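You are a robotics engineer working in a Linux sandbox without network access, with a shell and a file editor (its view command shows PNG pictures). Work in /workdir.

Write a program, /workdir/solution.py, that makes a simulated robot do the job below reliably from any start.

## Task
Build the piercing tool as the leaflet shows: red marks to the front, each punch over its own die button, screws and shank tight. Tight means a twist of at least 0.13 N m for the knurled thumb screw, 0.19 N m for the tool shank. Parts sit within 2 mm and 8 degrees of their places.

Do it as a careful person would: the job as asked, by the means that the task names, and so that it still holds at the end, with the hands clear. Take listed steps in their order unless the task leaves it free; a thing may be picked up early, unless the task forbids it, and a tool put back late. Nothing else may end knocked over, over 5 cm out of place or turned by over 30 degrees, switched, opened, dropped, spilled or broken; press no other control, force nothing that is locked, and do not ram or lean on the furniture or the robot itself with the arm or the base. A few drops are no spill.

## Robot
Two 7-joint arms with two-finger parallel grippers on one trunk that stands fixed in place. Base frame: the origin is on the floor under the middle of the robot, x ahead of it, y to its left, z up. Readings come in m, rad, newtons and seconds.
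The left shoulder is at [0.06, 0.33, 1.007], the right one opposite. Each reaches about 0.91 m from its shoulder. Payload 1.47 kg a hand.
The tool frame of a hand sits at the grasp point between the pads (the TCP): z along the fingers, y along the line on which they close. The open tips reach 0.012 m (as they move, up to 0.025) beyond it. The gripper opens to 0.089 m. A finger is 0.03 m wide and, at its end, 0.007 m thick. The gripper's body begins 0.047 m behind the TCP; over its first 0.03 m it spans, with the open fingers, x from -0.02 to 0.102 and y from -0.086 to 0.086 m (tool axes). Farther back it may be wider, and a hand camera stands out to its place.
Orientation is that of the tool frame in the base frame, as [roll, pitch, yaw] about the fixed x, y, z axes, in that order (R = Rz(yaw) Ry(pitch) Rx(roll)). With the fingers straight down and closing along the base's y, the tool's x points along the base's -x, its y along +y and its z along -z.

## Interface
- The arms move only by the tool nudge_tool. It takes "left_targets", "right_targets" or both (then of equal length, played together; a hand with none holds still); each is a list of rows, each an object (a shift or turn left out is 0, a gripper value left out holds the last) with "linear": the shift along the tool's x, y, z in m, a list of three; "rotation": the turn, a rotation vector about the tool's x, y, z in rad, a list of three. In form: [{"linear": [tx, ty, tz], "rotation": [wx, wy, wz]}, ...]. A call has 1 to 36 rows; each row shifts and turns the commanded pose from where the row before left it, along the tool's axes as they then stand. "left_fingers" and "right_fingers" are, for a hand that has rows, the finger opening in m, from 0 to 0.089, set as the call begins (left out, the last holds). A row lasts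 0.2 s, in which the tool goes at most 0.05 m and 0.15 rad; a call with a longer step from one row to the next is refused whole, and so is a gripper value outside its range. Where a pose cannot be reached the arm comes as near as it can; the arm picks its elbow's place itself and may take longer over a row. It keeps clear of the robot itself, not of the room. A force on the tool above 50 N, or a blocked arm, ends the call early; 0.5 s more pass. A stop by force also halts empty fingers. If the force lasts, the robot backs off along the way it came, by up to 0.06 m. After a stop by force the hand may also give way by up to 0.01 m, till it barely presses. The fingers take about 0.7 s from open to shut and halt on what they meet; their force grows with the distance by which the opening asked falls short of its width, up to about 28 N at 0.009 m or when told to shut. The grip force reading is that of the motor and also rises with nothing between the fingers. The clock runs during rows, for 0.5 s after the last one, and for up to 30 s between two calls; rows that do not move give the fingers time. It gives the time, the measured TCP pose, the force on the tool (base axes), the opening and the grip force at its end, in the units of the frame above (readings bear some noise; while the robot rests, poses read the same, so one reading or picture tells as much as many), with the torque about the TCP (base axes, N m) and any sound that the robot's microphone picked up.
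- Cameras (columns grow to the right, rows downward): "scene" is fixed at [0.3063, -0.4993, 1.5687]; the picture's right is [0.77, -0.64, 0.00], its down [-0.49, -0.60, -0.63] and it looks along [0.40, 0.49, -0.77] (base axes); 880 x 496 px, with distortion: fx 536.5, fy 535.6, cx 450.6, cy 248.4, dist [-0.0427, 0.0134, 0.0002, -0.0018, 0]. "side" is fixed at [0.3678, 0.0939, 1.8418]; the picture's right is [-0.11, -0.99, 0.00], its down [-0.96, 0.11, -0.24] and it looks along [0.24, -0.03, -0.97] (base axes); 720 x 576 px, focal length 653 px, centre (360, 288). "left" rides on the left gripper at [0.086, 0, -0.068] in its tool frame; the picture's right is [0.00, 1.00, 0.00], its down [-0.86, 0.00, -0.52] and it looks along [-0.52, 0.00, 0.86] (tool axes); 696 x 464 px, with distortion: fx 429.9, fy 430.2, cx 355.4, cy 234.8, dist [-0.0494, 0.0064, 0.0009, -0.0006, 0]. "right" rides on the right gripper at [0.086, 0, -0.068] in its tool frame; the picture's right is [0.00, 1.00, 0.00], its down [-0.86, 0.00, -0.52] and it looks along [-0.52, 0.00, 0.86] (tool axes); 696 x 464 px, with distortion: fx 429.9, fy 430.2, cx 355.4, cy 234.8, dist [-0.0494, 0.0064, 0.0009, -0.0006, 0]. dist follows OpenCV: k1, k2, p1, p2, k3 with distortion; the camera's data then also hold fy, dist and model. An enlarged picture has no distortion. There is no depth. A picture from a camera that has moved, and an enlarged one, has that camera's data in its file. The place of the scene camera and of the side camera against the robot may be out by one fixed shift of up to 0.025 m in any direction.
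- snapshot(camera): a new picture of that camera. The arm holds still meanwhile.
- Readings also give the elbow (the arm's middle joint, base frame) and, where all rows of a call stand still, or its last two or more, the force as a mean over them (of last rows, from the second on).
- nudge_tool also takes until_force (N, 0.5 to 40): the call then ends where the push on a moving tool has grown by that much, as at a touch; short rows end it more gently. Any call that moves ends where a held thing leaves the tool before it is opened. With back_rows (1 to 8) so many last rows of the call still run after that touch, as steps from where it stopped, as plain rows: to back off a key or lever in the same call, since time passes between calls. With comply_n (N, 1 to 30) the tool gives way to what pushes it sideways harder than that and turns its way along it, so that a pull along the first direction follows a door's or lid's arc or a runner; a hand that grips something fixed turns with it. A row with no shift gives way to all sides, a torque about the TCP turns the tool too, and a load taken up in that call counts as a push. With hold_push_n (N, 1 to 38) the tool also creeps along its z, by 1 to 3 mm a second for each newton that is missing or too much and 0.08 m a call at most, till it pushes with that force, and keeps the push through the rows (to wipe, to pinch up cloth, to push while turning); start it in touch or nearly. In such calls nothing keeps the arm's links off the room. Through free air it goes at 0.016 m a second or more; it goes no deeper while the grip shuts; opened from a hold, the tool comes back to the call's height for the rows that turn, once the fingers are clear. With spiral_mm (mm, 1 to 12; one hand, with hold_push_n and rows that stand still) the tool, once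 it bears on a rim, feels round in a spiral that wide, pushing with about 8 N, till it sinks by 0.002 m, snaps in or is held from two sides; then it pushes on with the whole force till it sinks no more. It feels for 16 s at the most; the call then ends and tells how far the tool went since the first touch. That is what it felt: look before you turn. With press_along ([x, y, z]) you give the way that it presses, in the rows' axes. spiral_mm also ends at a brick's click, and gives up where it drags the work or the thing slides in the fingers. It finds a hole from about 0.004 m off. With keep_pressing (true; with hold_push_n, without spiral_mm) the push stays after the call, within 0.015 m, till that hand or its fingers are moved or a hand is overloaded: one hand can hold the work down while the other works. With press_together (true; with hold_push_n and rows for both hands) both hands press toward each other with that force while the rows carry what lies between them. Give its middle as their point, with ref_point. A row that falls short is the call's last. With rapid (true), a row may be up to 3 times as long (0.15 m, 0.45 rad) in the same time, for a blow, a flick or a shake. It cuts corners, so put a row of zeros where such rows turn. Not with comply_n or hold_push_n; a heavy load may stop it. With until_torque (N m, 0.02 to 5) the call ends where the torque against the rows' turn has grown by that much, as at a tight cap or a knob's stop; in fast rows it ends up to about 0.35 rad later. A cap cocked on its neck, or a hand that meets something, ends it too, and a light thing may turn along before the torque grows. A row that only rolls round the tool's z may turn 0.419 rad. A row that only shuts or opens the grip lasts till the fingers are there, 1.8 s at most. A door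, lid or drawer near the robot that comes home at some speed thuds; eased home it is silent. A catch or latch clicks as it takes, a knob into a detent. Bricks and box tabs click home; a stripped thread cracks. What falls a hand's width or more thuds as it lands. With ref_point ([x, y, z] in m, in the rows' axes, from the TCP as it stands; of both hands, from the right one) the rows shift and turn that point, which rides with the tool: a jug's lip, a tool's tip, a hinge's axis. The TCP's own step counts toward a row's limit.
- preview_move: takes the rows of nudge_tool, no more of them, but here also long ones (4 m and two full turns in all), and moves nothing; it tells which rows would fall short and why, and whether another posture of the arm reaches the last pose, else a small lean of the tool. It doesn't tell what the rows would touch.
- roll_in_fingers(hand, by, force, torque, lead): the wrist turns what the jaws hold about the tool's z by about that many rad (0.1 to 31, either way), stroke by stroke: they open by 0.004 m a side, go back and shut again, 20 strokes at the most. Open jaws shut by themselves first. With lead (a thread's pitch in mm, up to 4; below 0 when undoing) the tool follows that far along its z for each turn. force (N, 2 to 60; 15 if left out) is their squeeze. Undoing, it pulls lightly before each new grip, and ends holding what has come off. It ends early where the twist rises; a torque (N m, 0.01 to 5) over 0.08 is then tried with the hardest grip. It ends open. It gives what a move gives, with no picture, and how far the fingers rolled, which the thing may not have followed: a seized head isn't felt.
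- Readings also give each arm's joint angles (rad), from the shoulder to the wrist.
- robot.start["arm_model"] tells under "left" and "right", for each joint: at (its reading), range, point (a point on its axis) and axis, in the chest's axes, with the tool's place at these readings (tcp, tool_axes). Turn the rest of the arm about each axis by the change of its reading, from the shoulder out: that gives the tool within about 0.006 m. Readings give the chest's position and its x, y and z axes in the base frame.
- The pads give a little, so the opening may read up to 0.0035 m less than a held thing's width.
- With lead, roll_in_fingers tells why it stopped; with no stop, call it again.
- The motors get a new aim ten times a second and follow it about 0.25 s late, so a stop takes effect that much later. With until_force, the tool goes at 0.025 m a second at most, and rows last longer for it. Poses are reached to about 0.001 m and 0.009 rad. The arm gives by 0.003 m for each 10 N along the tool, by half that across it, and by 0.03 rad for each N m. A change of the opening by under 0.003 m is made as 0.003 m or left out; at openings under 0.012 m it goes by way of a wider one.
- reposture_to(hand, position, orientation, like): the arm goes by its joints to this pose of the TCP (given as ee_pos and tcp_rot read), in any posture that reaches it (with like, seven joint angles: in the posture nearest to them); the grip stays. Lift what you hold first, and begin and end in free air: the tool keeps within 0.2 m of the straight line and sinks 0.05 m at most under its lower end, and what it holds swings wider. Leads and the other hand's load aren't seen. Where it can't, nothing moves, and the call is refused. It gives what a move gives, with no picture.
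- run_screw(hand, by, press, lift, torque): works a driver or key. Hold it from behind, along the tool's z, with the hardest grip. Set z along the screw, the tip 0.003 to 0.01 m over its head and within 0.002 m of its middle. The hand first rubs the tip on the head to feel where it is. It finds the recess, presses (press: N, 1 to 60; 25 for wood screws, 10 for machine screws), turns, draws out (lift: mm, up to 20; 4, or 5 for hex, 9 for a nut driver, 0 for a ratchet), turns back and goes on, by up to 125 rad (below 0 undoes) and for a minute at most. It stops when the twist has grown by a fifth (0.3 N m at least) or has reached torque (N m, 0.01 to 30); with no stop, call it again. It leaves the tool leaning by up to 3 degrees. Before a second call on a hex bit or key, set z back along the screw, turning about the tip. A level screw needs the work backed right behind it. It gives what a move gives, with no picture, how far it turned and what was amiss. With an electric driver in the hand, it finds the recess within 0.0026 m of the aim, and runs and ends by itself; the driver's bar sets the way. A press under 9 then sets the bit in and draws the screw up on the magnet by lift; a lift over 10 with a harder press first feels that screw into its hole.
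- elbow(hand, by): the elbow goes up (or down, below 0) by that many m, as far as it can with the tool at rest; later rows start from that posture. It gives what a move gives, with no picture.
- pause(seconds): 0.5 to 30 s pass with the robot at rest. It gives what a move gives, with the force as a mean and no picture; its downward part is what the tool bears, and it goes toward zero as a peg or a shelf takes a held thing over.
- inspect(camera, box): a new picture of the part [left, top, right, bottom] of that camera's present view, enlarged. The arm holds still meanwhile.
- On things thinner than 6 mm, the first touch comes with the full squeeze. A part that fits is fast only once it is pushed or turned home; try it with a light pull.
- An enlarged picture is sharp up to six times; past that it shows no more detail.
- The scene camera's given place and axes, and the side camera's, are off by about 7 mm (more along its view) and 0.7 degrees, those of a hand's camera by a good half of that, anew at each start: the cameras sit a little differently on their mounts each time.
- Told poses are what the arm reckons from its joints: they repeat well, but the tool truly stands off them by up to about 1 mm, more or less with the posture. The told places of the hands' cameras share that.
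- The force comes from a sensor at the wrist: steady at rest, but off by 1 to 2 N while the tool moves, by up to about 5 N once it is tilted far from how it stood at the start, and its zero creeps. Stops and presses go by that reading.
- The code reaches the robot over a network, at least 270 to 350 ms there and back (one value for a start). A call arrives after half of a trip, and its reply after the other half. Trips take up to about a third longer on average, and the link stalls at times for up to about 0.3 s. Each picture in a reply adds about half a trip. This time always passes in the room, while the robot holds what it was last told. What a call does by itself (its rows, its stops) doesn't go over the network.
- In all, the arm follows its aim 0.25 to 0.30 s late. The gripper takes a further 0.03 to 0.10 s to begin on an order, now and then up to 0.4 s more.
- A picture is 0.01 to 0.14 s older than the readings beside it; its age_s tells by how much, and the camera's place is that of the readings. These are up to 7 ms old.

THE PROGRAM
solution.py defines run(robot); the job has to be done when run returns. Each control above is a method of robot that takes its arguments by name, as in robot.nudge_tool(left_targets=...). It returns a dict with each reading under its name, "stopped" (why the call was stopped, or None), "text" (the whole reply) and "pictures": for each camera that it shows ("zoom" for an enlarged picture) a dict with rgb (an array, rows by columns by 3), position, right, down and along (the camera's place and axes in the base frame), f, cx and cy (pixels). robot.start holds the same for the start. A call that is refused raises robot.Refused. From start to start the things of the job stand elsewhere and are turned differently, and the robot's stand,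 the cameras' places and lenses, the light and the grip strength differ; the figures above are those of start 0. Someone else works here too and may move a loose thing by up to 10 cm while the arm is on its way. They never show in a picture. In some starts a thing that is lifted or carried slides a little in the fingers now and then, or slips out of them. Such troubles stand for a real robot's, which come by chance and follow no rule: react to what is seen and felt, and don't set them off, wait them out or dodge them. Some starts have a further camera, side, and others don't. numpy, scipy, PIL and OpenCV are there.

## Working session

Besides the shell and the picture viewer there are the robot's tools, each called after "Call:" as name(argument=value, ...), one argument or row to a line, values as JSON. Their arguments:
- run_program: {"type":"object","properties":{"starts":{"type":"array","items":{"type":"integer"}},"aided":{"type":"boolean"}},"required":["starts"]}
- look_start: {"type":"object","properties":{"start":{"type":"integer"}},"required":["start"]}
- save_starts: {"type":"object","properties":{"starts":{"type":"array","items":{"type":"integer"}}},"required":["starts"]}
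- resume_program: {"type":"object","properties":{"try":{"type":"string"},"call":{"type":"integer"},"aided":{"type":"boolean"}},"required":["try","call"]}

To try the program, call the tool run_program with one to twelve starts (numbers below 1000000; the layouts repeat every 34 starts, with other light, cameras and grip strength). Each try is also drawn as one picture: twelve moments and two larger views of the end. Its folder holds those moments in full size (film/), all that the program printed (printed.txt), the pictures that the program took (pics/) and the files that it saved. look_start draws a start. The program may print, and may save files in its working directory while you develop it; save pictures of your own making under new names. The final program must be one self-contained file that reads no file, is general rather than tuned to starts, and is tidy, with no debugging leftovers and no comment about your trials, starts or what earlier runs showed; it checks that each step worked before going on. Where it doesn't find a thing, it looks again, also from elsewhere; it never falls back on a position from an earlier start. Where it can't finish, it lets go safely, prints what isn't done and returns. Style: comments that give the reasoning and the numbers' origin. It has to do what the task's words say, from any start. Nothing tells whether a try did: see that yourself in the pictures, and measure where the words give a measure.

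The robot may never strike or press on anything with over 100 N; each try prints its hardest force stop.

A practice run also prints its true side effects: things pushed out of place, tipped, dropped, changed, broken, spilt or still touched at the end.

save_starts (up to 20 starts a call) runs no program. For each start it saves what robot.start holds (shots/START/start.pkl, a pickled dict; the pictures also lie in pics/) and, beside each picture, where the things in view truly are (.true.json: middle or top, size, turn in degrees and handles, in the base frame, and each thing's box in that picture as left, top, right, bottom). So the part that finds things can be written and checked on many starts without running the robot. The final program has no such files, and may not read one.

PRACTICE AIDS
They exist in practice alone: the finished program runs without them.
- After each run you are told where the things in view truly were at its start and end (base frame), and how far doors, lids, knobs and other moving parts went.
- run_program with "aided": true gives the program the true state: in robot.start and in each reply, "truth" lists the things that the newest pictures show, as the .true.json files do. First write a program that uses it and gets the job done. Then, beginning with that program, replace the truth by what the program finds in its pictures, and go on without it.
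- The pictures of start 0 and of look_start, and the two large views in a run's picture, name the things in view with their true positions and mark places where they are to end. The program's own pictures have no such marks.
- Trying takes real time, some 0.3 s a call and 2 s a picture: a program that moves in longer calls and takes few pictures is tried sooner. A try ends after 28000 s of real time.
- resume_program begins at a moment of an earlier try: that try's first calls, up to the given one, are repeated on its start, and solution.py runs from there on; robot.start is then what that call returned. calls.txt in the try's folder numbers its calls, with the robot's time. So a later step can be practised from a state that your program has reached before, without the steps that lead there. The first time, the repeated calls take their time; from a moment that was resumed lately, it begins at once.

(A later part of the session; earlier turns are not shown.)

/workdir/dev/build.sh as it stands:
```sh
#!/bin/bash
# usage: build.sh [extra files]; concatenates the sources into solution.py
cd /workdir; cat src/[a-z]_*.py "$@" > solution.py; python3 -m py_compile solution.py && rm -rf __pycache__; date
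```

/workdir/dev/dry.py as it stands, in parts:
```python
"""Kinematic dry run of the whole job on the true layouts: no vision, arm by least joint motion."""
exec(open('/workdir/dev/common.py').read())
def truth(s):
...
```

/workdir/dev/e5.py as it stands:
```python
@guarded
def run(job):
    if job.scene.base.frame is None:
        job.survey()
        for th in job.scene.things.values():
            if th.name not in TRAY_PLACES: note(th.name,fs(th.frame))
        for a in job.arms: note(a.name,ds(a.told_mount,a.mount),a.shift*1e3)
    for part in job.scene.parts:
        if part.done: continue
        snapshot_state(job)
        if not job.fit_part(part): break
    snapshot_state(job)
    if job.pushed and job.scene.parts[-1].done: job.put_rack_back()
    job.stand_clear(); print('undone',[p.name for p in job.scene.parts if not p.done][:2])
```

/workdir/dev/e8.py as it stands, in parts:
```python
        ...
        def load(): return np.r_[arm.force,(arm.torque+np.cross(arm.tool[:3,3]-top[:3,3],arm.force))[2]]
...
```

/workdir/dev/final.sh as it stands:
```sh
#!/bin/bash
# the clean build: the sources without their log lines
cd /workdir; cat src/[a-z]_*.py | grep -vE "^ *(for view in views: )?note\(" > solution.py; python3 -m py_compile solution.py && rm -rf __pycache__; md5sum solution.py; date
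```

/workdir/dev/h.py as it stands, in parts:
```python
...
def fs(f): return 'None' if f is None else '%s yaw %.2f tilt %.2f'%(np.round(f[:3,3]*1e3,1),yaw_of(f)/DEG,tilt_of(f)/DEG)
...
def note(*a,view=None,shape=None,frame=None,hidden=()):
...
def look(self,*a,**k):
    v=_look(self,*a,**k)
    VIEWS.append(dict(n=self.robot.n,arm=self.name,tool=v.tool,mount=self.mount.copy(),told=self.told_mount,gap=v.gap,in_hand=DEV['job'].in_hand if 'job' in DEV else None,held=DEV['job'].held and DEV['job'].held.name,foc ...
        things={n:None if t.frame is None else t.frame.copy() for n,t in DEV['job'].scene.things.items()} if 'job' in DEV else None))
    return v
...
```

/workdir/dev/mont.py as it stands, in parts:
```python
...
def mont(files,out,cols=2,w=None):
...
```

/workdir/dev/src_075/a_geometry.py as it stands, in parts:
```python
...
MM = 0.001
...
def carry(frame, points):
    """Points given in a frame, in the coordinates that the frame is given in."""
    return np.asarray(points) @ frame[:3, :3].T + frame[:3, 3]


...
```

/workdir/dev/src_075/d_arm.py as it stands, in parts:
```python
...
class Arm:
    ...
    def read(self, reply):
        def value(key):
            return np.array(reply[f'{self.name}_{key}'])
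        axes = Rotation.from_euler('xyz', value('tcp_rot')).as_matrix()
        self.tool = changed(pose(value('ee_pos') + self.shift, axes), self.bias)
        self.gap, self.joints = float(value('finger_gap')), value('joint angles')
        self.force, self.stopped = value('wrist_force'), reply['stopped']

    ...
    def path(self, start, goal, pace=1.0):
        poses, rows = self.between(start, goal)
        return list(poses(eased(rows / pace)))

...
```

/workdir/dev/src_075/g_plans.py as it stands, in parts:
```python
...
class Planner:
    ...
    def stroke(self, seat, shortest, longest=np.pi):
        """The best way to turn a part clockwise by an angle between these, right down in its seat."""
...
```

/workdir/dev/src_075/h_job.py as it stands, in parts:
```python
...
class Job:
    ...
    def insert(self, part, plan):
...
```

```bash
cd /workdir && grep -nE "TRAVEL|TROUBLE|button|no route" runs/076_start28/log.txt | cut -c1-220; tail -32 runs/076_start28/trace.txt | cut -c1-200; ls runs/075_start28/pics | sed -n '1,200p' | awk -F_ '$1>130 && $1<190' | tr '\n' ' '; sed -n 135,175p runs/075_start28/calls.txt | tr '\n' ';'
```

```text
32:94 TROUBLE packing plate it slipped out of the fingers
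71:165 round die button  4.4 r az130 l45 at [-5  6 17] w17 d8.3 spare 343 87 tw -55 -10 to [712 123 768] y-0
151 358.3 nudge l 22 {} [711.5  70.4 875.2] [ 0.17  0.91  0.29  1.01 -0.07  1.18 -1.2 ] F [-1.  -0.1 -5.7] T [-0.04 -0.16  0.03] gap 0.0561 
153 363.2 nudge l 6 {} [711.8  72.1 830. ] [ 0.16  0.95  0.29  1.07 -0.07  1.09 -1.22] F [-0.7 -0.1 -5.8] T [-0.02 -0.11  0.02] gap 0.0561 
154 364.5 nudge l 2 {} [712.1  71.9 823.7] [ 0.16  0.96  0.29  1.07 -0.07  1.07 -1.22] F [-0.6 -0.2 -5.4] T [-0.01 -0.11  0.01] gap 0.0561 
155 366.1 nudge l 3 {} [710.7  71.4 822.8] [ 0.17  0.95  0.29  1.09 -0.07  1.06 -1.2 ] F [-0.7 -0.1 -5.6] T [-0.01 -0.11  0.01] gap 0.0561 
156 368.3 nudge l 3 {} [712.4  70.8 823.3] [ 0.17  0.96  0.29  1.07 -0.08  1.07 -1.21] F [-0.4 -0.2 -5.9] T [-0.03 -0.08  0.01] gap 0.0561 
157 369.7 nudge l 3 {} [712.2  71.9 822.8] [ 0.17  0.96  0.29  1.07 -0.07  1.07 -1.21] F [-0.9 -0.2 -6. ] T [-0.02 -0.13  0.02] gap 0.0561 
158 371.2 nudge l 3 {} [711.8  71.6 822.8] [ 0.16  0.96  0.29  1.06 -0.07  1.08 -1.21] F [-0.7 -0.2 -5.5] T [-0.02 -0.11  0.02] gap 0.0561 
160 375.4 nudge l 2 {} [711.9  71.6 823.1] [ 0.16  0.96  0.29  1.06 -0.07  1.08 -1.21] F [-0.9  0.  -5.7] T [-0.05 -0.14  0.02] gap 0.0561 
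161 376.9 nudge l 3 {} [711.8  72.1 822.9] [ 0.16  0.96  0.29  1.07 -0.07  1.08 -1.21] F [-0.8  0.  -5.6] T [-0.05 -0.11  0.02] gap 0.0561 
162 380.5 nudge l 14 {'until_force': 12} [712.2  71.6 793.2] [ 0.16  1.    0.29  1.08 -0.08  1.03 -1.22] F [-0.4  0.2 -5.1] T [-0.06 -0.06  0.01] gap 0.0561 
163 382.5 nudge l 1 {'left_fingers': 0.061099999999999995} [711.3  72.5 792.5] [ 0.16  1.    0.29  1.09 -0.08  1.02 -1.22] F [-0.7  0.  -0.1] T [ 0.01 -0.1   0.01] gap 0.0608 
164 384.6 nudge l 6 {} [711.3  71.9 841.4] [ 0.16  0.94  0.3   1.06 -0.07  1.11 -1.21] F [-0.5  0.   0.1] T [ 0.   -0.07  0.01] gap 0.0608 
166 389.9 nudge l 17 {} [ 420.   330.8 1038.7] [-0.16 -0.63  0.12  2.47  0.1   1.03 -0.09] F [-1.   0.1 -0.1] T [ 0.   -0.17 -0.01] gap 0.0608 
167 394.4 nudge r 17 {'right_fingers': 0.089} [ 538.3 -170.1  860.5] [ 2.01 -0.57 -1.83  2.6  -0.02 -0.2  -0.82] F [-0.7  0.3  0.2] T [-0.06 -0.07 -0.06] gap 0.0887 
169 396.5 nudge r 1 {'right_fingers': 0.025} [ 538.3 -170.1  860.5] [ 2.01 -0.57 -1.83  2.6  -0.02 -0.2  -0.82] F [-0.8  0.4  0.2] T [-0.07 -0.1  -0.08] gap 0.0248 
170 398.5 nudge r 6 {} [ 538.8 -170.6  816.2] [ 2.19 -0.68 -2.03  2.59 -0.03 -0.33 -0.9 ] F [-0.2  0.2 -0.2] T [-0.03 -0.06 -0.02] gap 0.0248 
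172 400.9 nudge r 3 {'until_force': 8} [ 538.9 -171.1  797.6] [ 2.24 -0.73 -2.1   2.58 -0.04 -0.37 -0.94] F [-0.4  0.5  0.1] T [-0.07 -0.06 -0.06] gap 0.0248 
173 402.1 nudge r 1 {'right_fingers': 0.0} [ 538.9 -171.1  797.6] [ 2.24 -0.73 -2.1   2.58 -0.04 -0.37 -0.94] F [-0.3  0.3  0.2] T [-0.07 -0.06 -0.05] gap 0.018 
174 404.1 nudge r 2 {'until_force': 25} [ 539.  -170.8  822.2] [ 2.16 -0.66 -2.    2.59 -0.03 -0.31 -0.89] F [-0.3  0.2  0.1] T [-0.06 -0.03 -0.03] gap 0.018 
175 410.9 nudge r 28 {} [704.1 116.2 887.6] [ 0.34  0.83  0.29  1.47 -0.45  0.1   0.18] F [-0.5  0.4 -0.3] T [-0.06 -0.08 -0.06] gap 0.018 
177 415.4 nudge r 6 {} [704.1 116.1 827.6] [ 0.4   0.94  0.2   1.45 -0.45 -0.    0.22] F [-0.4  0.4  0.3] T [-0.1  -0.02 -0.06] gap 0.018 
178 416.6 nudge r 2 {} [703.6 115.4 820.4] [ 0.41  0.95  0.19  1.45 -0.45 -0.02  0.22] F [-0.9  0.5  0.2] T [-0.09 -0.08 -0.08] gap 0.018 
179 418.1 nudge r 3 {} [704.  115.4 821.1] [ 0.4   0.95  0.2   1.44 -0.45 -0.01  0.21] F [-0.8  0.9  0. ] T [-0.13 -0.09 -0.11] gap 0.018 
181 422.9 nudge r 8 {'until_force': 12} [703.9 115.8 812.1] [ 0.41  0.97  0.19  1.44 -0.45 -0.02  0.22] F [0.  0.6 0.3] T [-0.1   0.01 -0.04] gap 0.018 
182 424.1 nudge r 1 {'right_fingers': 0.023} [703.9 115.8 812.4] [ 0.41  0.97  0.19  1.44 -0.45 -0.02  0.22] F [-0.1  0.4  0.3] T [-0.09  0.   -0.04] gap 0.0223 
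183 425.6 nudge r 3 {} [704.1 115.5 844.1] [ 0.38  0.9   0.23  1.46 -0.45  0.03  0.2 ] F [-0.5  0.5  0.2] T [-0.09 -0.06 -0.07] gap 0.0223 
184 428.4 nudge r 9 {'right_fingers': 0.025} [707.5 120.9 899.6] [ 0.48  0.81  0.15  1.35 -0.46  0.3   0.42] F [-0.4  0.6  0.2] T [-0.11 -0.04 -0.06] gap 0.0257 
186 430.9 nudge r 6 {'right_fingers': 0.0} [708.2 120.8 823.3] [ 0.53  0.95  0.08  1.34 -0.48  0.17  0.47] F [-0.5  0.3  0.5] T [-0.08 -0.03 -0.03] gap 0.0 
187 434.1 nudge r 12 {} [708.5 121.4 809.2] [ 0.65  0.98 -0.07  1.32 -0.46  0.18  0.65] F [-0.7  0.8  3.2] T [-0.09 -0.13 -0.06] gap 0.0 
188 435.3 nudge r 2 {} [707.9 120.7 825.5] [ 0.64  0.94 -0.06  1.33 -0.46  0.21  0.63] F [-0.7  0.4  0.5] T [-0.08 -0.06 -0.06] gap 0.0 
189 438.6 nudge r 12 {'right_fingers': 0.025} [707.9 120.5 898.2] [ 0.51  0.81  0.13  1.36 -0.4   0.3   0.38] F [-0.3  0.3  0.5] T [-0.08 -0.01 -0.03] gap 0.0248 
191 444.0 nudge r 20 {} [ 418.9 -330.1 1038.3] [ 0.13 -0.63 -0.11  2.47 -0.08  1.04  0.07] F [-0.6  0.3  0. ] T [-0.06 -0.07 -0.02] gap 0.0248 
131_zoom.json 131_zoom.png 134_zoom.json 134_zoom.png 140_left.json 140_left.png 144_left.json 144_left.png 149_left.json 149_left.png 152_zoom.json 152_zoom.png 156_zoom.json 156_zoom.png 172_zoom.json 172_zoom.png 177_zoom.json 177_zoom.png 182_zoom.json 182_zoom.png 188_zoom.json 188_zoom.png 135 315.3 s nudge_tool;136 316.3 s nudge_tool;137 320.7 s nudge_tool;138 323.9 s reposture_to;139 325.9 s reposture_to;140 328.6 s reposture_to;141 333.3 s nudge_tool;142 334.5 s nudge_tool;143 334.8 s inspect;144 338.7 s nudge_tool;145 340.0 s nudge_tool;146 341.4 s nudge_tool;147 341.7 s inspect;148 345.8 s nudge_tool;149 347.0 s nudge_tool;150 348.5 s nudge_tool;151 351.3 s nudge_tool;152 351.6 s inspect;153 353.8 s nudge_tool;154 357.0 s nudge_tool;155 358.4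 s nudge_tool;156 361.1 s nudge_tool;157 361.4 s inspect;158 366.3 s nudge_tool;159 366.6 s inspect;160 368.5 s nudge_tool;161 370.3 s nudge_tool;162 370.6 s inspect;163 372.6 s nudge_tool;164 373.8 s nudge_tool;165 375.9 s nudge_tool;166 377.6 s elbow;167 382.1 s nudge_tool;168 382.4 s inspect;169 386.4 s nudge_tool;170 387.7 s nudge_tool;171 389.1 s nudge_tool;172 390.5 s nudge_tool;173 391.9 s nudge_tool;174 392.2 s inspect;175 395.4 s nudge_tool;
```

```bash
cd /workdir && sed -n 120,141p runs/075_start28/calls.txt | tr '\n' ';'; echo; grep -n reposture runs/075_start28/calls.txt | tr '\n' ';'; echo; grep -n reposture runs/074_start27/calls.txt | tr '\n' ';'
```

```text
120 279.3 s snapshot;121 285.5 s nudge_tool;122 286.8 s nudge_tool;123 289.0 s nudge_tool;124 289.3 s snapshot;125 294.2 s nudge_tool;126 298.6 s nudge_tool;127 298.9 s inspect;128 300.7 s nudge_tool;129 302.6 s nudge_tool;130 302.9 s inspect;131 304.9 s nudge_tool;132 306.1 s nudge_tool;133 308.1 s nudge_tool;134 314.3 s nudge_tool;135 315.3 s nudge_tool;136 316.3 s nudge_tool;137 320.7 s nudge_tool;138 323.9 s reposture_to;139 325.9 s reposture_to;140 328.6 s reposture_to;141 333.3 s nudge_tool;
1:1 3.8 s reposture_to;2:2 7.5 s reposture_to;138:138 323.9 s reposture_to;139:139 325.9 s reposture_to;140:140 328.6 s reposture_to;405:405 889.5 s reposture_to;673:673 1462.3 s reposture_to;
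1:1 3.9 s reposture_to;2:2 7.7 s reposture_to;152:152 348.0 s reposture_to;153:153 350.2 s reposture_to;154:154 352.4 s reposture_to;155:155 355.8 s reposture_to;
```

```bash
cd /workdir && dev/final.sh && python3 dev/lint.py
```

```text
876b4c40e053006eef112cdbb937cecc  solution.py
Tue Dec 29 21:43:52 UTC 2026
undefined []
```

Call:
run_program(
  starts=[31,32,33],
)

```text
start 31: the program ran to its end; ended at 1917 s after 873 calls; force stops 0; side effects: none; picture: runs/077_start31/film.png
truly, at the start (base frame, m): packing plate middle [0.548, 0.329, 0.761], turned -88.0 degrees; die plate middle [0.817, 0.111, 0.746], turned -86.0 degrees; stripper plate middle [0.72, 0.334, 0.764], turned -88.0 degrees; punch holder middle [0.827, 0.362, 0.775], turned -83.0 degrees; backing plate middle [0.601, 0.07, 0.762], turned -98.0 degrees; round die button middle [0.574, -0.206, 0.77], turned -79.0 degrees; round punch middle [0.632, -0.195, 0.772], turned -79.0 degrees; square die button middle [0.584, -0.255, 0.77], turned -79.0 degrees; square punch middle [0.642, -0.244, 0.772], turned -79.0 degrees; oblong die button middle [0.593, -0.304, 0.77], turned -79.0 degrees; oblong punch middle [0.651, -0.293, 0.772], turned -79.0 degrees; triangular die button middle [0.603, -0.353, 0.77], turned -79.0 degrees; triangular punch middle [0.661, -0.342, 0.772], turned -79.0 degrees; dowel pin middle [0.686, -0.184, 0.769], turned -79.0 degrees; die spring middle [0.745, -0.173, 0.792], turned -79.0 degrees; dowel pin middle [0.696, -0.233, 0.769], turned -79.0 degrees
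truly, at the end (base frame, m): packing plate middle [0.711, 0.03, 0.765], turned -90.0 degrees; die plate middle [0.711, 0.03, 0.774], turned -90.0 degrees; stripper plate middle [0.712, 0.029, 0.787], turned -90.0 degrees; punch holder middle [0.711, 0.03, 0.835], turned -90.0 degrees; backing plate middle [0.711, 0.03, 0.842], turned -90.0 degrees; round die button middle [0.713, 0.073, 0.774], turned -86.0 degrees; round punch middle [0.712, 0.073, 0.812], turned -106.0 degrees; square die button middle [0.712, 0.049, 0.774], turned -93.0 degrees; square punch middle [0.711, 0.05, 0.812], turned -90.0 degrees; oblong die button middle [0.712, 0.009, 0.774], turned -88.0 degrees; oblong punch middle [0.711, 0.01, 0.812], turned -92.0 degrees; triangular die button middle [0.712, -0.013, 0.774], turned -91.0 degrees; triangular punch middle [0.711, -0.013, 0.812], turned -90.0 degrees; dowel pin middle [0.692, 0.061, 0.774], turned -91.0 degrees; die spring middle [0.711, 0.108, 0.79], turned -89.0 degrees; dowel pin middle [0.731, -0.019, 0.774], turned -91.0 degrees
The piercing tool is built.

start 32: the program ran to its end; ended at 1967 s after 895 calls; force stops 0; side effects: none; picture: runs/077_start32/film.png
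truly, at the start (base frame, m): packing plate middle [0.56, 0.339, 0.761], turned -91.0 degrees; die plate middle [0.811, 0.136, 0.746], turned 120.0 degrees; stripper plate middle [0.664, 0.222, 0.749], turned 107.0 degrees; punch holder middle [0.841, 0.41, 0.771], turned -92.0 degrees; backing plate middle [0.572, -0.024, 0.762], turned -117.0 degrees; round die button middle [0.563, -0.175, 0.77], turned -90.0 degrees; round punch middle [0.622, -0.175, 0.772], turned -90.0 degrees; square die button middle [0.562, -0.225, 0.77], turned -90.0 degrees; square punch middle [0.621, -0.225, 0.772], turned -90.0 degrees; oblong die button middle [0.562, -0.275, 0.77], turned -90.0 degrees; oblong punch middle [0.621, -0.275, 0.772], turned -90.0 degrees; triangular die button middle [0.562, -0.325, 0.77], turned -90.0 degrees; triangular punch middle [0.621, -0.325, 0.772], turned -90.0 degrees; dowel pin middle [0.677, -0.175, 0.769], turned -90.0 degrees; die spring middle [0.737, -0.176, 0.792], turned -90.0 degrees; dowel pin middle [0.676, -0.225, 0.769], turned -90.0 degrees
truly, at the end (base frame, m): packing plate middle [0.711, 0.03, 0.765], turned -90.0 degrees; die plate middle [0.711, 0.03, 0.774], turned -90.0 degrees; stripper plate middle [0.712, 0.03, 0.787], turned -90.0 degrees; punch holder middle [0.711, 0.03, 0.835], turned -90.0 degrees; backing plate middle [0.711, 0.03, 0.842], turned -90.0 degrees; round die button middle [0.713, 0.073, 0.774], turned -88.0 degrees; round punch middle [0.712, 0.073, 0.812], turned -86.0 degrees; square die button middle [0.712, 0.05, 0.774], turned -89.0 degrees; square punch middle [0.712, 0.05, 0.812], turned -90.0 degrees; oblong die button middle [0.713, 0.01, 0.774], turned -94.0 degrees; oblong punch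 middle [0.711, 0.01, 0.812], turned -90.0 degrees; triangular die button middle [0.713, -0.013, 0.774], turned -91.0 degrees; triangular punch middle [0.712, -0.013, 0.812], turned -90.0 degrees; dowel pin middle [0.692, 0.061, 0.774], turned -83.0 degrees; die spring middle [0.711, 0.108, 0.79], turned -96.0 degrees; dowel pin middle [0.73, -0.019, 0.774], turned -94.0 degrees
die plate: it slipped out of the fingers
round die button: it has moved in the fingers
left thumb screw: the fingers did not close on it as they should
The piercing tool is built.

start 33: the program ran to its end; ended at 1915 s after 897 calls; force stops 0; side effects: none; picture: runs/077_start33/film.png
truly, at the start (base frame, m): packing plate middle [0.556, 0.257, 0.761], turned -88.0 degrees; die plate middle [0.675, 0.356, 0.757], turned 78.0 degrees; stripper plate middle [0.791, 0.094, 0.746], turned 60.0 degrees; punch holder middle [0.884, 0.295, 0.762], turned -156.0 degrees; backing plate middle [0.591, -0.002, 0.762], turned -107.0 degrees; round die button middle [0.578, -0.341, 0.77], turned -79.0 degrees; round punch middle [0.636, -0.329, 0.772], turned -79.0 degrees; square die button middle [0.588, -0.39, 0.77], turned -79.0 degrees; square punch middle [0.646, -0.378, 0.772], turned -79.0 degrees; oblong die button middle [0.598, -0.439, 0.77], turned -79.0 degrees; oblong punch middle [0.656, -0.427, 0.772], turned -79.0 degrees; triangular die button middle [0.608, -0.488, 0.77], turned -79.0 degrees; triangular punch middle [0.666, -0.476, 0.772], turned -79.0 degrees; dowel pin middle [0.69, -0.318, 0.769], turned -79.0 degrees; die spring middle [0.749, -0.306, 0.792], turned -79.0 degrees; dowel pin middle [0.7, -0.367, 0.769], turned -79.0 degrees
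truly, at the end (base frame, m): packing plate middle [0.711, -0.07, 0.765], turned -90.0 degrees; die plate middle [0.711, -0.069, 0.774], turned -90.0 degrees; stripper plate middle [0.712, -0.07, 0.787], turned -90.0 degrees; punch holder middle [0.711, -0.07, 0.835], turned -90.0 degrees; backing plate middle [0.711, -0.07, 0.842], turned -90.0 degrees; round die button middle [0.712, -0.026, 0.774], turned -90.0 degrees; round punch middle [0.711, -0.027, 0.812], turned -77.0 degrees; square die button middle [0.712, -0.049, 0.774], turned -90.0 degrees; square punch middle [0.711, -0.05, 0.812], turned -92.0 degrees; oblong die button middle [0.712, -0.089, 0.774], turned -94.0 degrees; oblong punch middle [0.711, -0.09, 0.812], turned -93.0 degrees; triangular die button middle [0.712, -0.112, 0.774], turned -90.0 degrees; triangular punch middle [0.711, -0.113, 0.812], turned -91.0 degrees; dowel pin middle [0.692, -0.039, 0.774], turned -87.0 degrees; die spring middle [0.711, 0.008, 0.79], turned -89.0 degrees; die spring middle [0.71, -0.148, 0.79], turned -21.0 degrees
die plate: it has moved in the fingers
left thumb screw: it has moved in the fingers
right thumb screw: it slipped out of the fingers
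The piercing tool is built.
```

```bash
cd /workdir && md5sum solution.py && diff -rq src dev/src_075; ls runs | tail -10; for r in runs/07[457]_start*; do echo $r $(ls $r | tr '\n' ' ') $(ls $r/pics/*.png | wc -l); done; ls runs/077_start33/film; cat dev/mont.py
```

```text
876b4c40e053006eef112cdbb937cecc  solution.py
074_start25
074_start26
074_start27
075_start28
075_start29
075_start30
076_start28
077_start31
077_start32
077_start33
runs/074_start25 calls.txt film film.png pics printed.txt solution.py 189
runs/074_start26 calls.txt film film.png pics printed.txt solution.py 213
runs/074_start27 calls.txt film film.png pics printed.txt solution.py 171
runs/075_start28 calls.txt film film.png pics printed.txt solution.py 157
runs/075_start29 calls.txt film film.png pics printed.txt solution.py 288
runs/075_start30 calls.txt film film.png pics printed.txt solution.py 223
runs/077_start31 calls.txt film film.png pics printed.txt solution.py 174
runs/077_start32 calls.txt film film.png pics printed.txt solution.py 177
runs/077_start33 calls.txt film film.png pics printed.txt solution.py 191
00_0s.png
01_51s.png
02_137s.png
03_197s.png
04_290s.png
05_452s.png
06_636s.png
07_970s.png
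08_1137s.png
09_1332s.png
10_1639s.png
11_1915s.png
import sys,cv2,numpy as np
def mont(files,out,cols=2,w=None):
    ims=[cv2.imread(f) if isinstance(f,str) else f for f in files]
    if w: ims=[cv2.resize(i,(w,int(i.shape[0]*w/i.shape[1])),interpolation=cv2.INTER_AREA) for i in ims]
    H=max(i.shape[0] for i in ims); W=max(i.shape[1] for i in ims)
    rows=(len(ims)+cols-1)//cols
    o=np.zeros((rows*H,cols*W,3),np.uint8)
    for k,i in enumerate(ims):
        o[k//cols*H:k//cols*H+i.shape[0],k%cols*W:k%cols*W+i.shape[1]]=i
    cv2.imwrite(out,o)
if __name__=='__main__':
    mont(sys.argv[4:],sys.argv[1],int(sys.argv[2]),int(sys.argv[3]) or None)
```

```bash
cd /workdir && python3 - <<'E'
import glob,sys,cv2
sys.path.insert(0,'dev')
from mont import mont
ims=[]
for r in sorted(glob.glob('runs/07[457]_start*')):
    f=sorted(glob.glob(r+'/pics/*_zoom.png'))[-1]
    im=cv2.imread(f); im=(255*(im/255.)**0.7).astype('uint8'); cv2.putText(im,r[-7:]+' '+f[-12:-9],(8,30),0,1,(0,255,255),2); ims.append(im)
mont(ims,'v/shanks.png',3,430)
E
```

```text
(no output)
```

View /workdir/v/shanks.png

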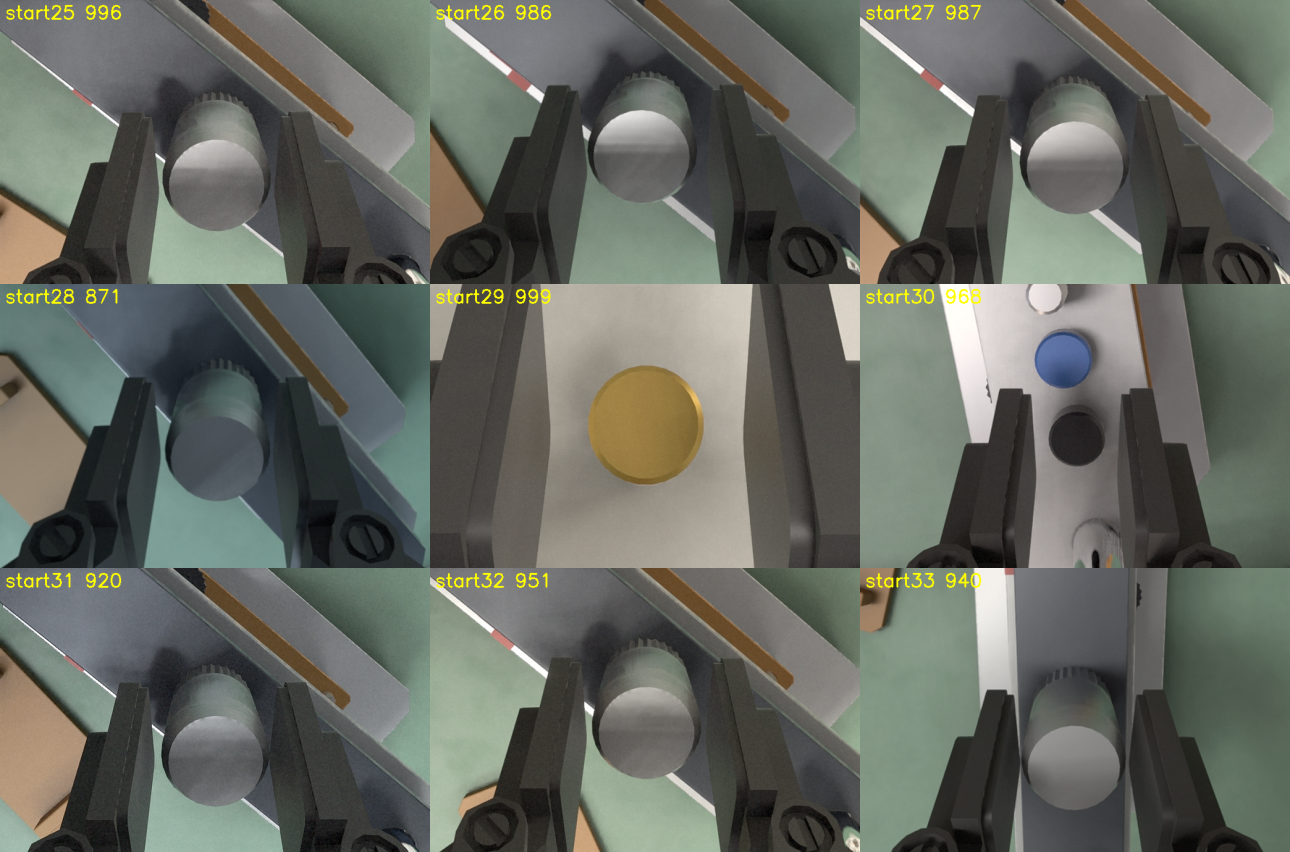

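```bash
cd /workdir && ls runs/077_start33/pics | sed 's/^[0-9]*_//' | sort | uniq -c; tail -22 runs/077_start33/calls.txt | tr '\n' ';'; python3 - <<'E'
import glob,sys,cv2,json,os,numpy as np
sys.path.insert(0,'dev')
from mont import mont
ims=[]
base={25:.03,26:.03,27:.03,28:.08,29:.03,30:.03,31:.03,32:.03,33:-.07}
for r in sorted(glob.glob('runs/07[457]_start*')):
    s=int(r[-2:]); fs=sorted(glob.glob(r+'/pics/*_zoom.png'),key=lambda f:int(os.path.basename(f).split('_')[0]))
    J=[json.load(open(f[:-4]+'.json')) for f in fs]
    def off(j,p):
        v=np.array(p)-j['position']; z=v@j['along']; return np.hypot(j['f']*(v@j['right'])/z+j['cx']-348,j['f']*(v@j['down'])/z+j['cy']-232),j['f']/z
    row=[]
    for p in ([.7107+.019,base[s]+.031,.783],[.7107-.019,base[s]-.031,.783]):
        ok=[i for i,j in enumerate(J) if off(j,p)[0]<25]
        # the end of the longest run of pictures of that place
        runs=np.split(ok,np.flatnonzero(np.diff(ok)>2)+1); row.append(fs[max(runs,key=len)[-1]] if ok else fs[0])
    for f in row+[fs[-1]]:
        im=cv2.imread(f); im=(255*(im/255.)**0.6).astype('uint8'); cv2.putText(im,r[-2:]+' '+os.path.basename(f)[:-9],(8,40),0,1.4,(0,255,255),3); ims.append(im)
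mont(ims,'v/screws.png',6,250)
E
```

```text
     24 left.json
     24 left.png
     33 right.json
     33 right.png
      1 scene.json
      1 scene.png
      1 side.json
      1 side.png
    132 zoom.json
    132 zoom.png
876 1869.1 s nudge_tool;877 1870.7 s nudge_tool;878 1871.9 s nudge_tool;879 1873.8 s nudge_tool;880 1874.1 s inspect;881 1875.4 s nudge_tool;882 1876.6 s nudge_tool;883 1879.7 s nudge_tool;884 1881.8 s nudge_tool;885 1883.8 s nudge_tool;886 1887.8 s nudge_tool;887 1890.5 s nudge_tool;888 1890.8 s snapshot;889 1896.1 s nudge_tool;890 1896.4 s snapshot;891 1899.7 s nudge_tool;892 1900.0 s snapshot;893 1902.7 s nudge_tool;894 1903.0 s snapshot;895 1911.9 s nudge_tool;896 1913.6 s reposture_to;897 1914.8 s nudge_tool;
```

View /workdir/v/screws.png

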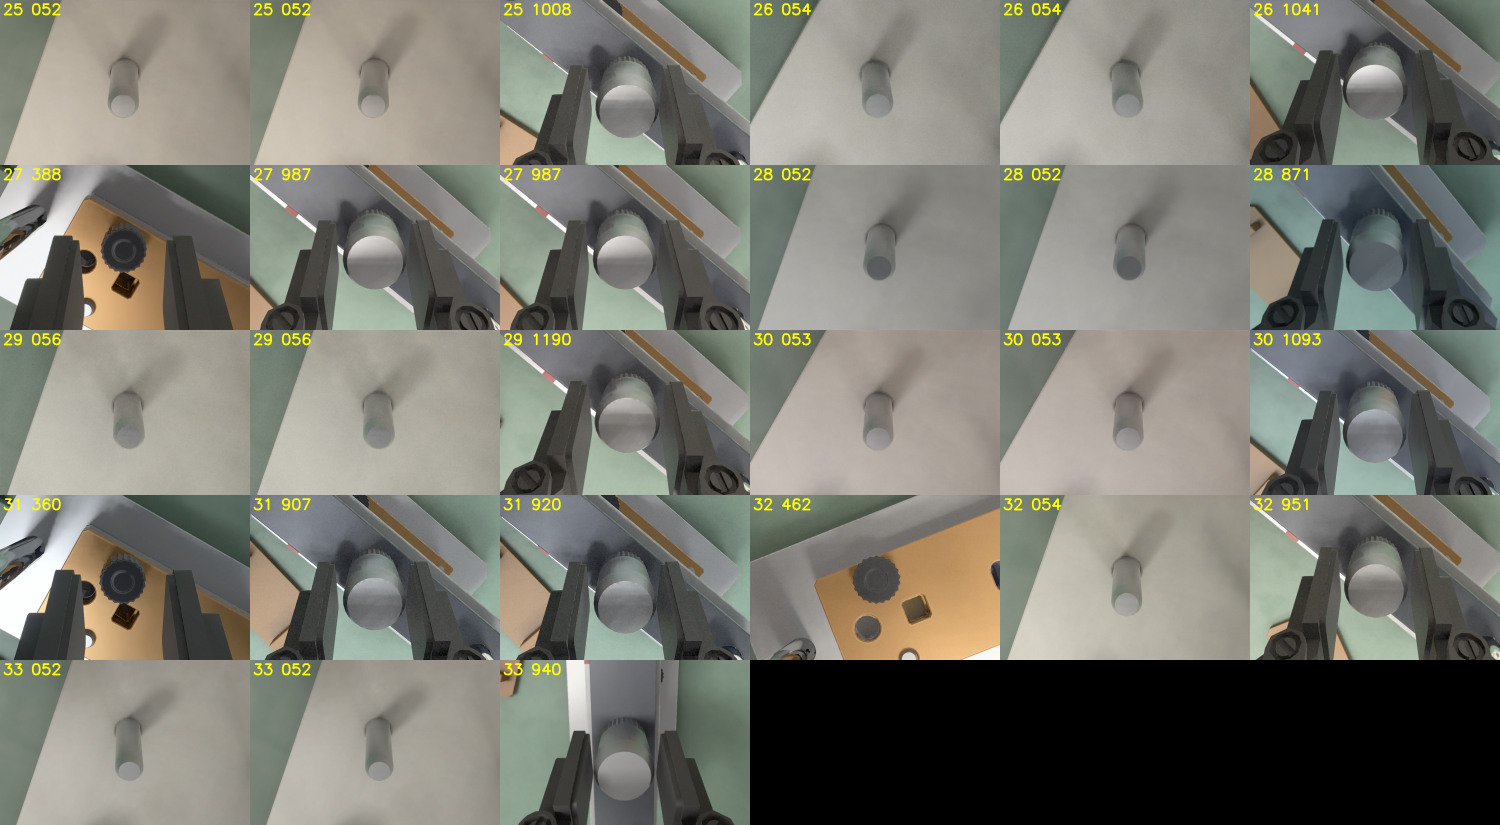

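```bash
cd /workdir && sed -n '/^class View/,/def project/p' src/c_vision.py | head -40; cat > dev/threads.py <<'E'
"""For final-build runs: the tightening series, and how far the part sank from its first picture to its last."""
exec(open('/workdir/dev/common.py').read())
ims=[]
for r in sys.argv[1:]:
    fs=sorted(glob.glob(r+'/pics/*_zoom.png'),key=lambda f:int(os.path.basename(f).split('_')[0]))
    J=[json.load(open(f[:-4]+'.json')) for f in fs]
    P=np.array([j['position'] for j in J]); A=np.array([j['along'] for j in J])
    cuts=np.flatnonzero((np.linalg.norm(np.diff(P,axis=0),axis=1)>0.006)|(np.linalg.norm(np.diff(A,axis=0),axis=1)>0.04))+1
    num=lambda i:int(os.path.basename(fs[i]).split('_')[0])
    groups=[g for g in np.split(np.arange(len(fs)),cuts) if len(g)>=4 and num(g[-1])-num(g[0])>40]
    out=[]
    for g in groups:
        im=cv2.imread(fs[g[-1]]); im=(255*(im/255.)**0.6).astype('uint8'); cv2.putText(im,r.split('start')[1]+' '+str(num(g[-1])),(8,40),0,1.4,(0,255,255),3); ims.append(im)
        out.append('%d-%d (%d pics) camera sank %.1f'%(num(g[0]),num(g[-1]),len(g),(P[g[0],2]-P[g[-1],2])*1e3))
    print(r[5:],'; '.join(out))
mont(ims,'/workdir/v/screws.png',6,250)
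E
python3 dev/threads.py runs/07[457]_start*
```

```text
class View:
    """One picture with the camera that took it."""

    def __init__(self, picture, tool, mount, gap):
        self.tool, self.mount, self.gap = tool, mount, gap
        self.fingers = [solid.moved(tool) for solid in finger_solids(gap)]
        self.focal = np.array([picture['f'], picture.get('fy', picture['f'])])
        self.centre = np.array([picture['cx'], picture['cy']]) - 0.5
        self.lens = picture.get('dist', [0] * 5)
        self.rgb = picture['rgb'].astype(np.float32)
        # Edges are judged on a log scale, so that shade and exposure matter little;
        # the offset keeps the grain of dark areas down.
        self.tone = np.log(cv2.GaussianBlur(self.rgb, (0, 0), 0.8) + 25)

    @property
    def camera(self):
        return self.tool @ self.mount

    def project(self, points):
074_start25 447-572 (11 pics) camera sank 4.9; 618-701 (9 pics) camera sank 6.8; 953-1008 (6 pics) camera sank 6.4
074_start26 411-536 (11 pics) camera sank 3.1; 590-666 (8 pics) camera sank 6.2; 986-1041 (6 pics) camera sank 7.6
074_start27 410-535 (11 pics) camera sank 3.0; 584-660 (8 pics) camera sank 5.0; 931-987 (6 pics) camera sank 6.6
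075_start28 372-444 (7 pics) camera sank 5.4; 493-574 (8 pics) camera sank 6.6; 820-871 (6 pics) camera sank 6.8
075_start29 631-754 (11 pics) camera sank 3.3; 803-883 (8 pics) camera sank 6.3; 1135-1190 (6 pics) camera sank 7.9
075_start30 540-664 (11 pics) camera sank 1.1; 717-793 (8 pics) camera sank 6.3; 1038-1093 (6 pics) camera sank 7.1
077_start31 381-507 (11 pics) camera sank 4.6; 554-639 (8 pics) camera sank 5.7; 864-920 (6 pics) camera sank 6.5
077_start32 392-451 (5 pics) camera sank 1.3; 489-537 (6 pics) camera sank -0.1; 585-662 (8 pics) camera sank 5.4; 896-951 (6 pics) camera sank 6.7
077_start33 403-528 (11 pics) camera sank 5.1; 587-632 (7 pics) camera sank 3.5; 889-940 (6 pics) camera sank 6.0
```

View /workdir/v/screws.png

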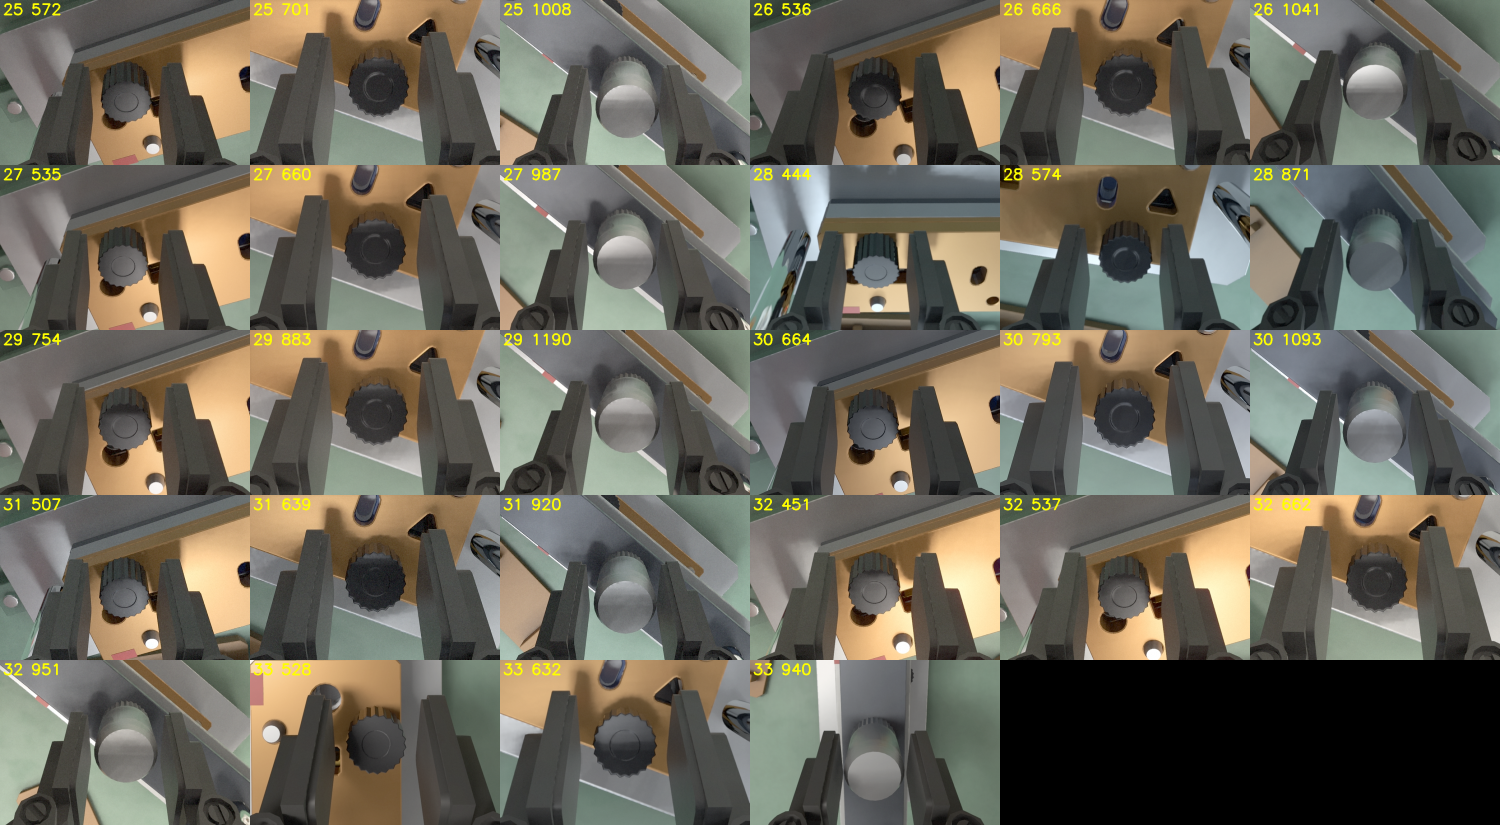

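```bash
cd /workdir && cat > dev/e29.py <<'E'
def true_now(job,part):
    key='shank' if 'shank' in part.name else 'screw'
    ts=[t for t in job.robot.last.get('truth') or [] if key in t['name']]
    t=min(ts,key=lambda t:np.linalg.norm(np.array(t['centre'])-part.middle),default=None)
    return t and (np.round(np.array(t['centre'])*1e3,1).tolist(),t['yaw'],t['tilt'])
_locate=Job.locate
def locate(self,part,arm,*a):
    try: return _locate(self,part,arm,*a)
    finally:
        if part.twist: note('TRUE',part.name,true_now(self,part),'believed',np.round(part.middle*1e3,1))
Job.locate=locate
_tighten=Job.tighten
def tighten(self,part):
    _tighten(self,part)
    self.arm.look(carry(part.frame,part.shape.hull),15*MM); note('TIGHT',part.name,true_now(self,part))
Job.tighten=tighten
_ctt=Job.close_to_turn
def close_to_turn(stroke):
    try: _ctt(stroke)
    except Trouble: note('CLOSE',stroke.arm.gap,stroke.width,stroke.arm.force,stroke.arm.stopped); stroke.arm.look(); raise
Job.close_to_turn=staticmethod(close_to_turn)
E
dev/build.sh dev/h.py dev/e5.py dev/e29.py
```

```text
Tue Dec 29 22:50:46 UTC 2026
```

Call:
run_program(
  starts=[30,32],
  aided=true,
)

```text
start 30: the program ran to its end; ended at 2146 s after 950 calls; force stops 0; side effects: none; picture: runs/078_start30/film.png
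truly, at the start (base frame, m): packing plate middle [0.573, 0.366, 0.761], turned -86.0 degrees; die plate middle [0.674, 0.2, 0.752], turned -25.0 degrees; stripper plate middle [0.81, 0.029, 0.746], turned -113.0 degrees; punch holder middle [0.755, 0.408, 0.775], turned -140.0 degrees; backing plate middle [0.555, 0.076, 0.762], turned -92.0 degrees; round die button middle [0.576, -0.142, 0.77], turned -93.0 degrees; round punch middle [0.635, -0.145, 0.772], turned -93.0 degrees; square die button middle [0.573, -0.192, 0.77], turned -93.0 degrees; square punch middle [0.632, -0.195, 0.772], turned -93.0 degrees; oblong die button middle [0.571, -0.242, 0.77], turned -93.0 degrees; oblong punch middle [0.63, -0.245, 0.772], turned -93.0 degrees; triangular die button middle [0.568, -0.292, 0.77], turned -93.0 degrees; triangular punch middle [0.627, -0.295, 0.772], turned -93.0 degrees; dowel pin middle [0.69, -0.148, 0.769], turned -93.0 degrees; die spring middle [0.75, -0.151, 0.792], turned -93.0 degrees; dowel pin middle [0.687, -0.198, 0.769], turned -93.0 degrees
truly, at the end (base frame, m): packing plate middle [0.711, 0.03, 0.765], turned -90.0 degrees; die plate middle [0.712, 0.029, 0.774], turned -90.0 degrees; stripper plate middle [0.711, 0.029, 0.787], turned -90.0 degrees; punch holder middle [0.711, 0.03, 0.835], turned -90.0 degrees; backing plate middle [0.711, 0.03, 0.842], turned -90.0 degrees; round die button middle [0.713, 0.073, 0.774], turned -88.0 degrees; round punch middle [0.712, 0.073, 0.812], turned -91.0 degrees; square die button middle [0.712, 0.049, 0.774], turned -90.0 degrees; square punch middle [0.712, 0.05, 0.812], turned -90.0 degrees; oblong die button middle [0.712, 0.01, 0.774], turned -90.0 degrees; oblong punch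 middle [0.711, 0.01, 0.812], turned -90.0 degrees; triangular die button middle [0.712, -0.013, 0.774], turned -90.0 degrees; triangular punch middle [0.712, -0.013, 0.812], turned -90.0 degrees; dowel pin middle [0.692, 0.061, 0.774], turned -90.0 degrees; die spring middle [0.712, 0.108, 0.79], turned -109.0 degrees; dowel pin middle [0.73, -0.019, 0.774], turned -92.0 degrees
left thumb screw: it has not gone right down
undone []

start 32: the program ran to its end; ended at 2039 s after 915 calls; force stops 0; side effects: none; picture: runs/078_start32/film.png
truly, at the start (base frame, m): packing plate middle [0.56, 0.339, 0.761], turned -91.0 degrees; die plate middle [0.811, 0.136, 0.746], turned 120.0 degrees; stripper plate middle [0.664, 0.222, 0.749], turned 107.0 degrees; punch holder middle [0.841, 0.41, 0.771], turned -92.0 degrees; backing plate middle [0.572, -0.024, 0.762], turned -117.0 degrees; round die button middle [0.563, -0.175, 0.77], turned -90.0 degrees; round punch middle [0.622, -0.175, 0.772], turned -90.0 degrees; square die button middle [0.562, -0.225, 0.77], turned -90.0 degrees; square punch middle [0.621, -0.225, 0.772], turned -90.0 degrees; oblong die button middle [0.562, -0.275, 0.77], turned -90.0 degrees; oblong punch middle [0.621, -0.275, 0.772], turned -90.0 degrees; triangular die button middle [0.562, -0.325, 0.77], turned -90.0 degrees; triangular punch middle [0.621, -0.325, 0.772], turned -90.0 degrees; dowel pin middle [0.677, -0.175, 0.769], turned -90.0 degrees; die spring middle [0.737, -0.176, 0.792], turned -90.0 degrees; dowel pin middle [0.676, -0.225, 0.769], turned -90.0 degrees
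truly, at the end (base frame, m): packing plate middle [0.711, 0.03, 0.765], turned -90.0 degrees; die plate middle [0.711, 0.03, 0.774], turned -90.0 degrees; stripper plate middle [0.712, 0.03, 0.787], turned -90.0 degrees; punch holder middle [0.711, 0.03, 0.835], turned -90.0 degrees; backing plate middle [0.711, 0.03, 0.842], turned -90.0 degrees; round die button middle [0.713, 0.073, 0.774], turned -90.0 degrees; round punch middle [0.711, 0.073, 0.812], turned -105.0 degrees; square die button middle [0.713, 0.05, 0.774], turned -90.0 degrees; square punch middle [0.712, 0.05, 0.812], turned -90.0 degrees; oblong die button middle [0.713, 0.01, 0.774], turned -90.0 degrees; oblong punch middle [0.712, 0.01, 0.812], turned -94.0 degrees; triangular die button middle [0.712, -0.013, 0.774], turned -90.0 degrees; triangular punch middle [0.711, -0.013, 0.812], turned -92.0 degrees; dowel pin middle [0.692, 0.061, 0.774], turned -89.0 degrees; die spring middle [0.711, 0.108, 0.79], turned -94.0 degrees; dowel pin middle [0.73, -0.019, 0.774], turned -101.0 degrees
stripper plate: it has moved in the fingers
left thumb screw: it slipped out of the fingers
undone []
```

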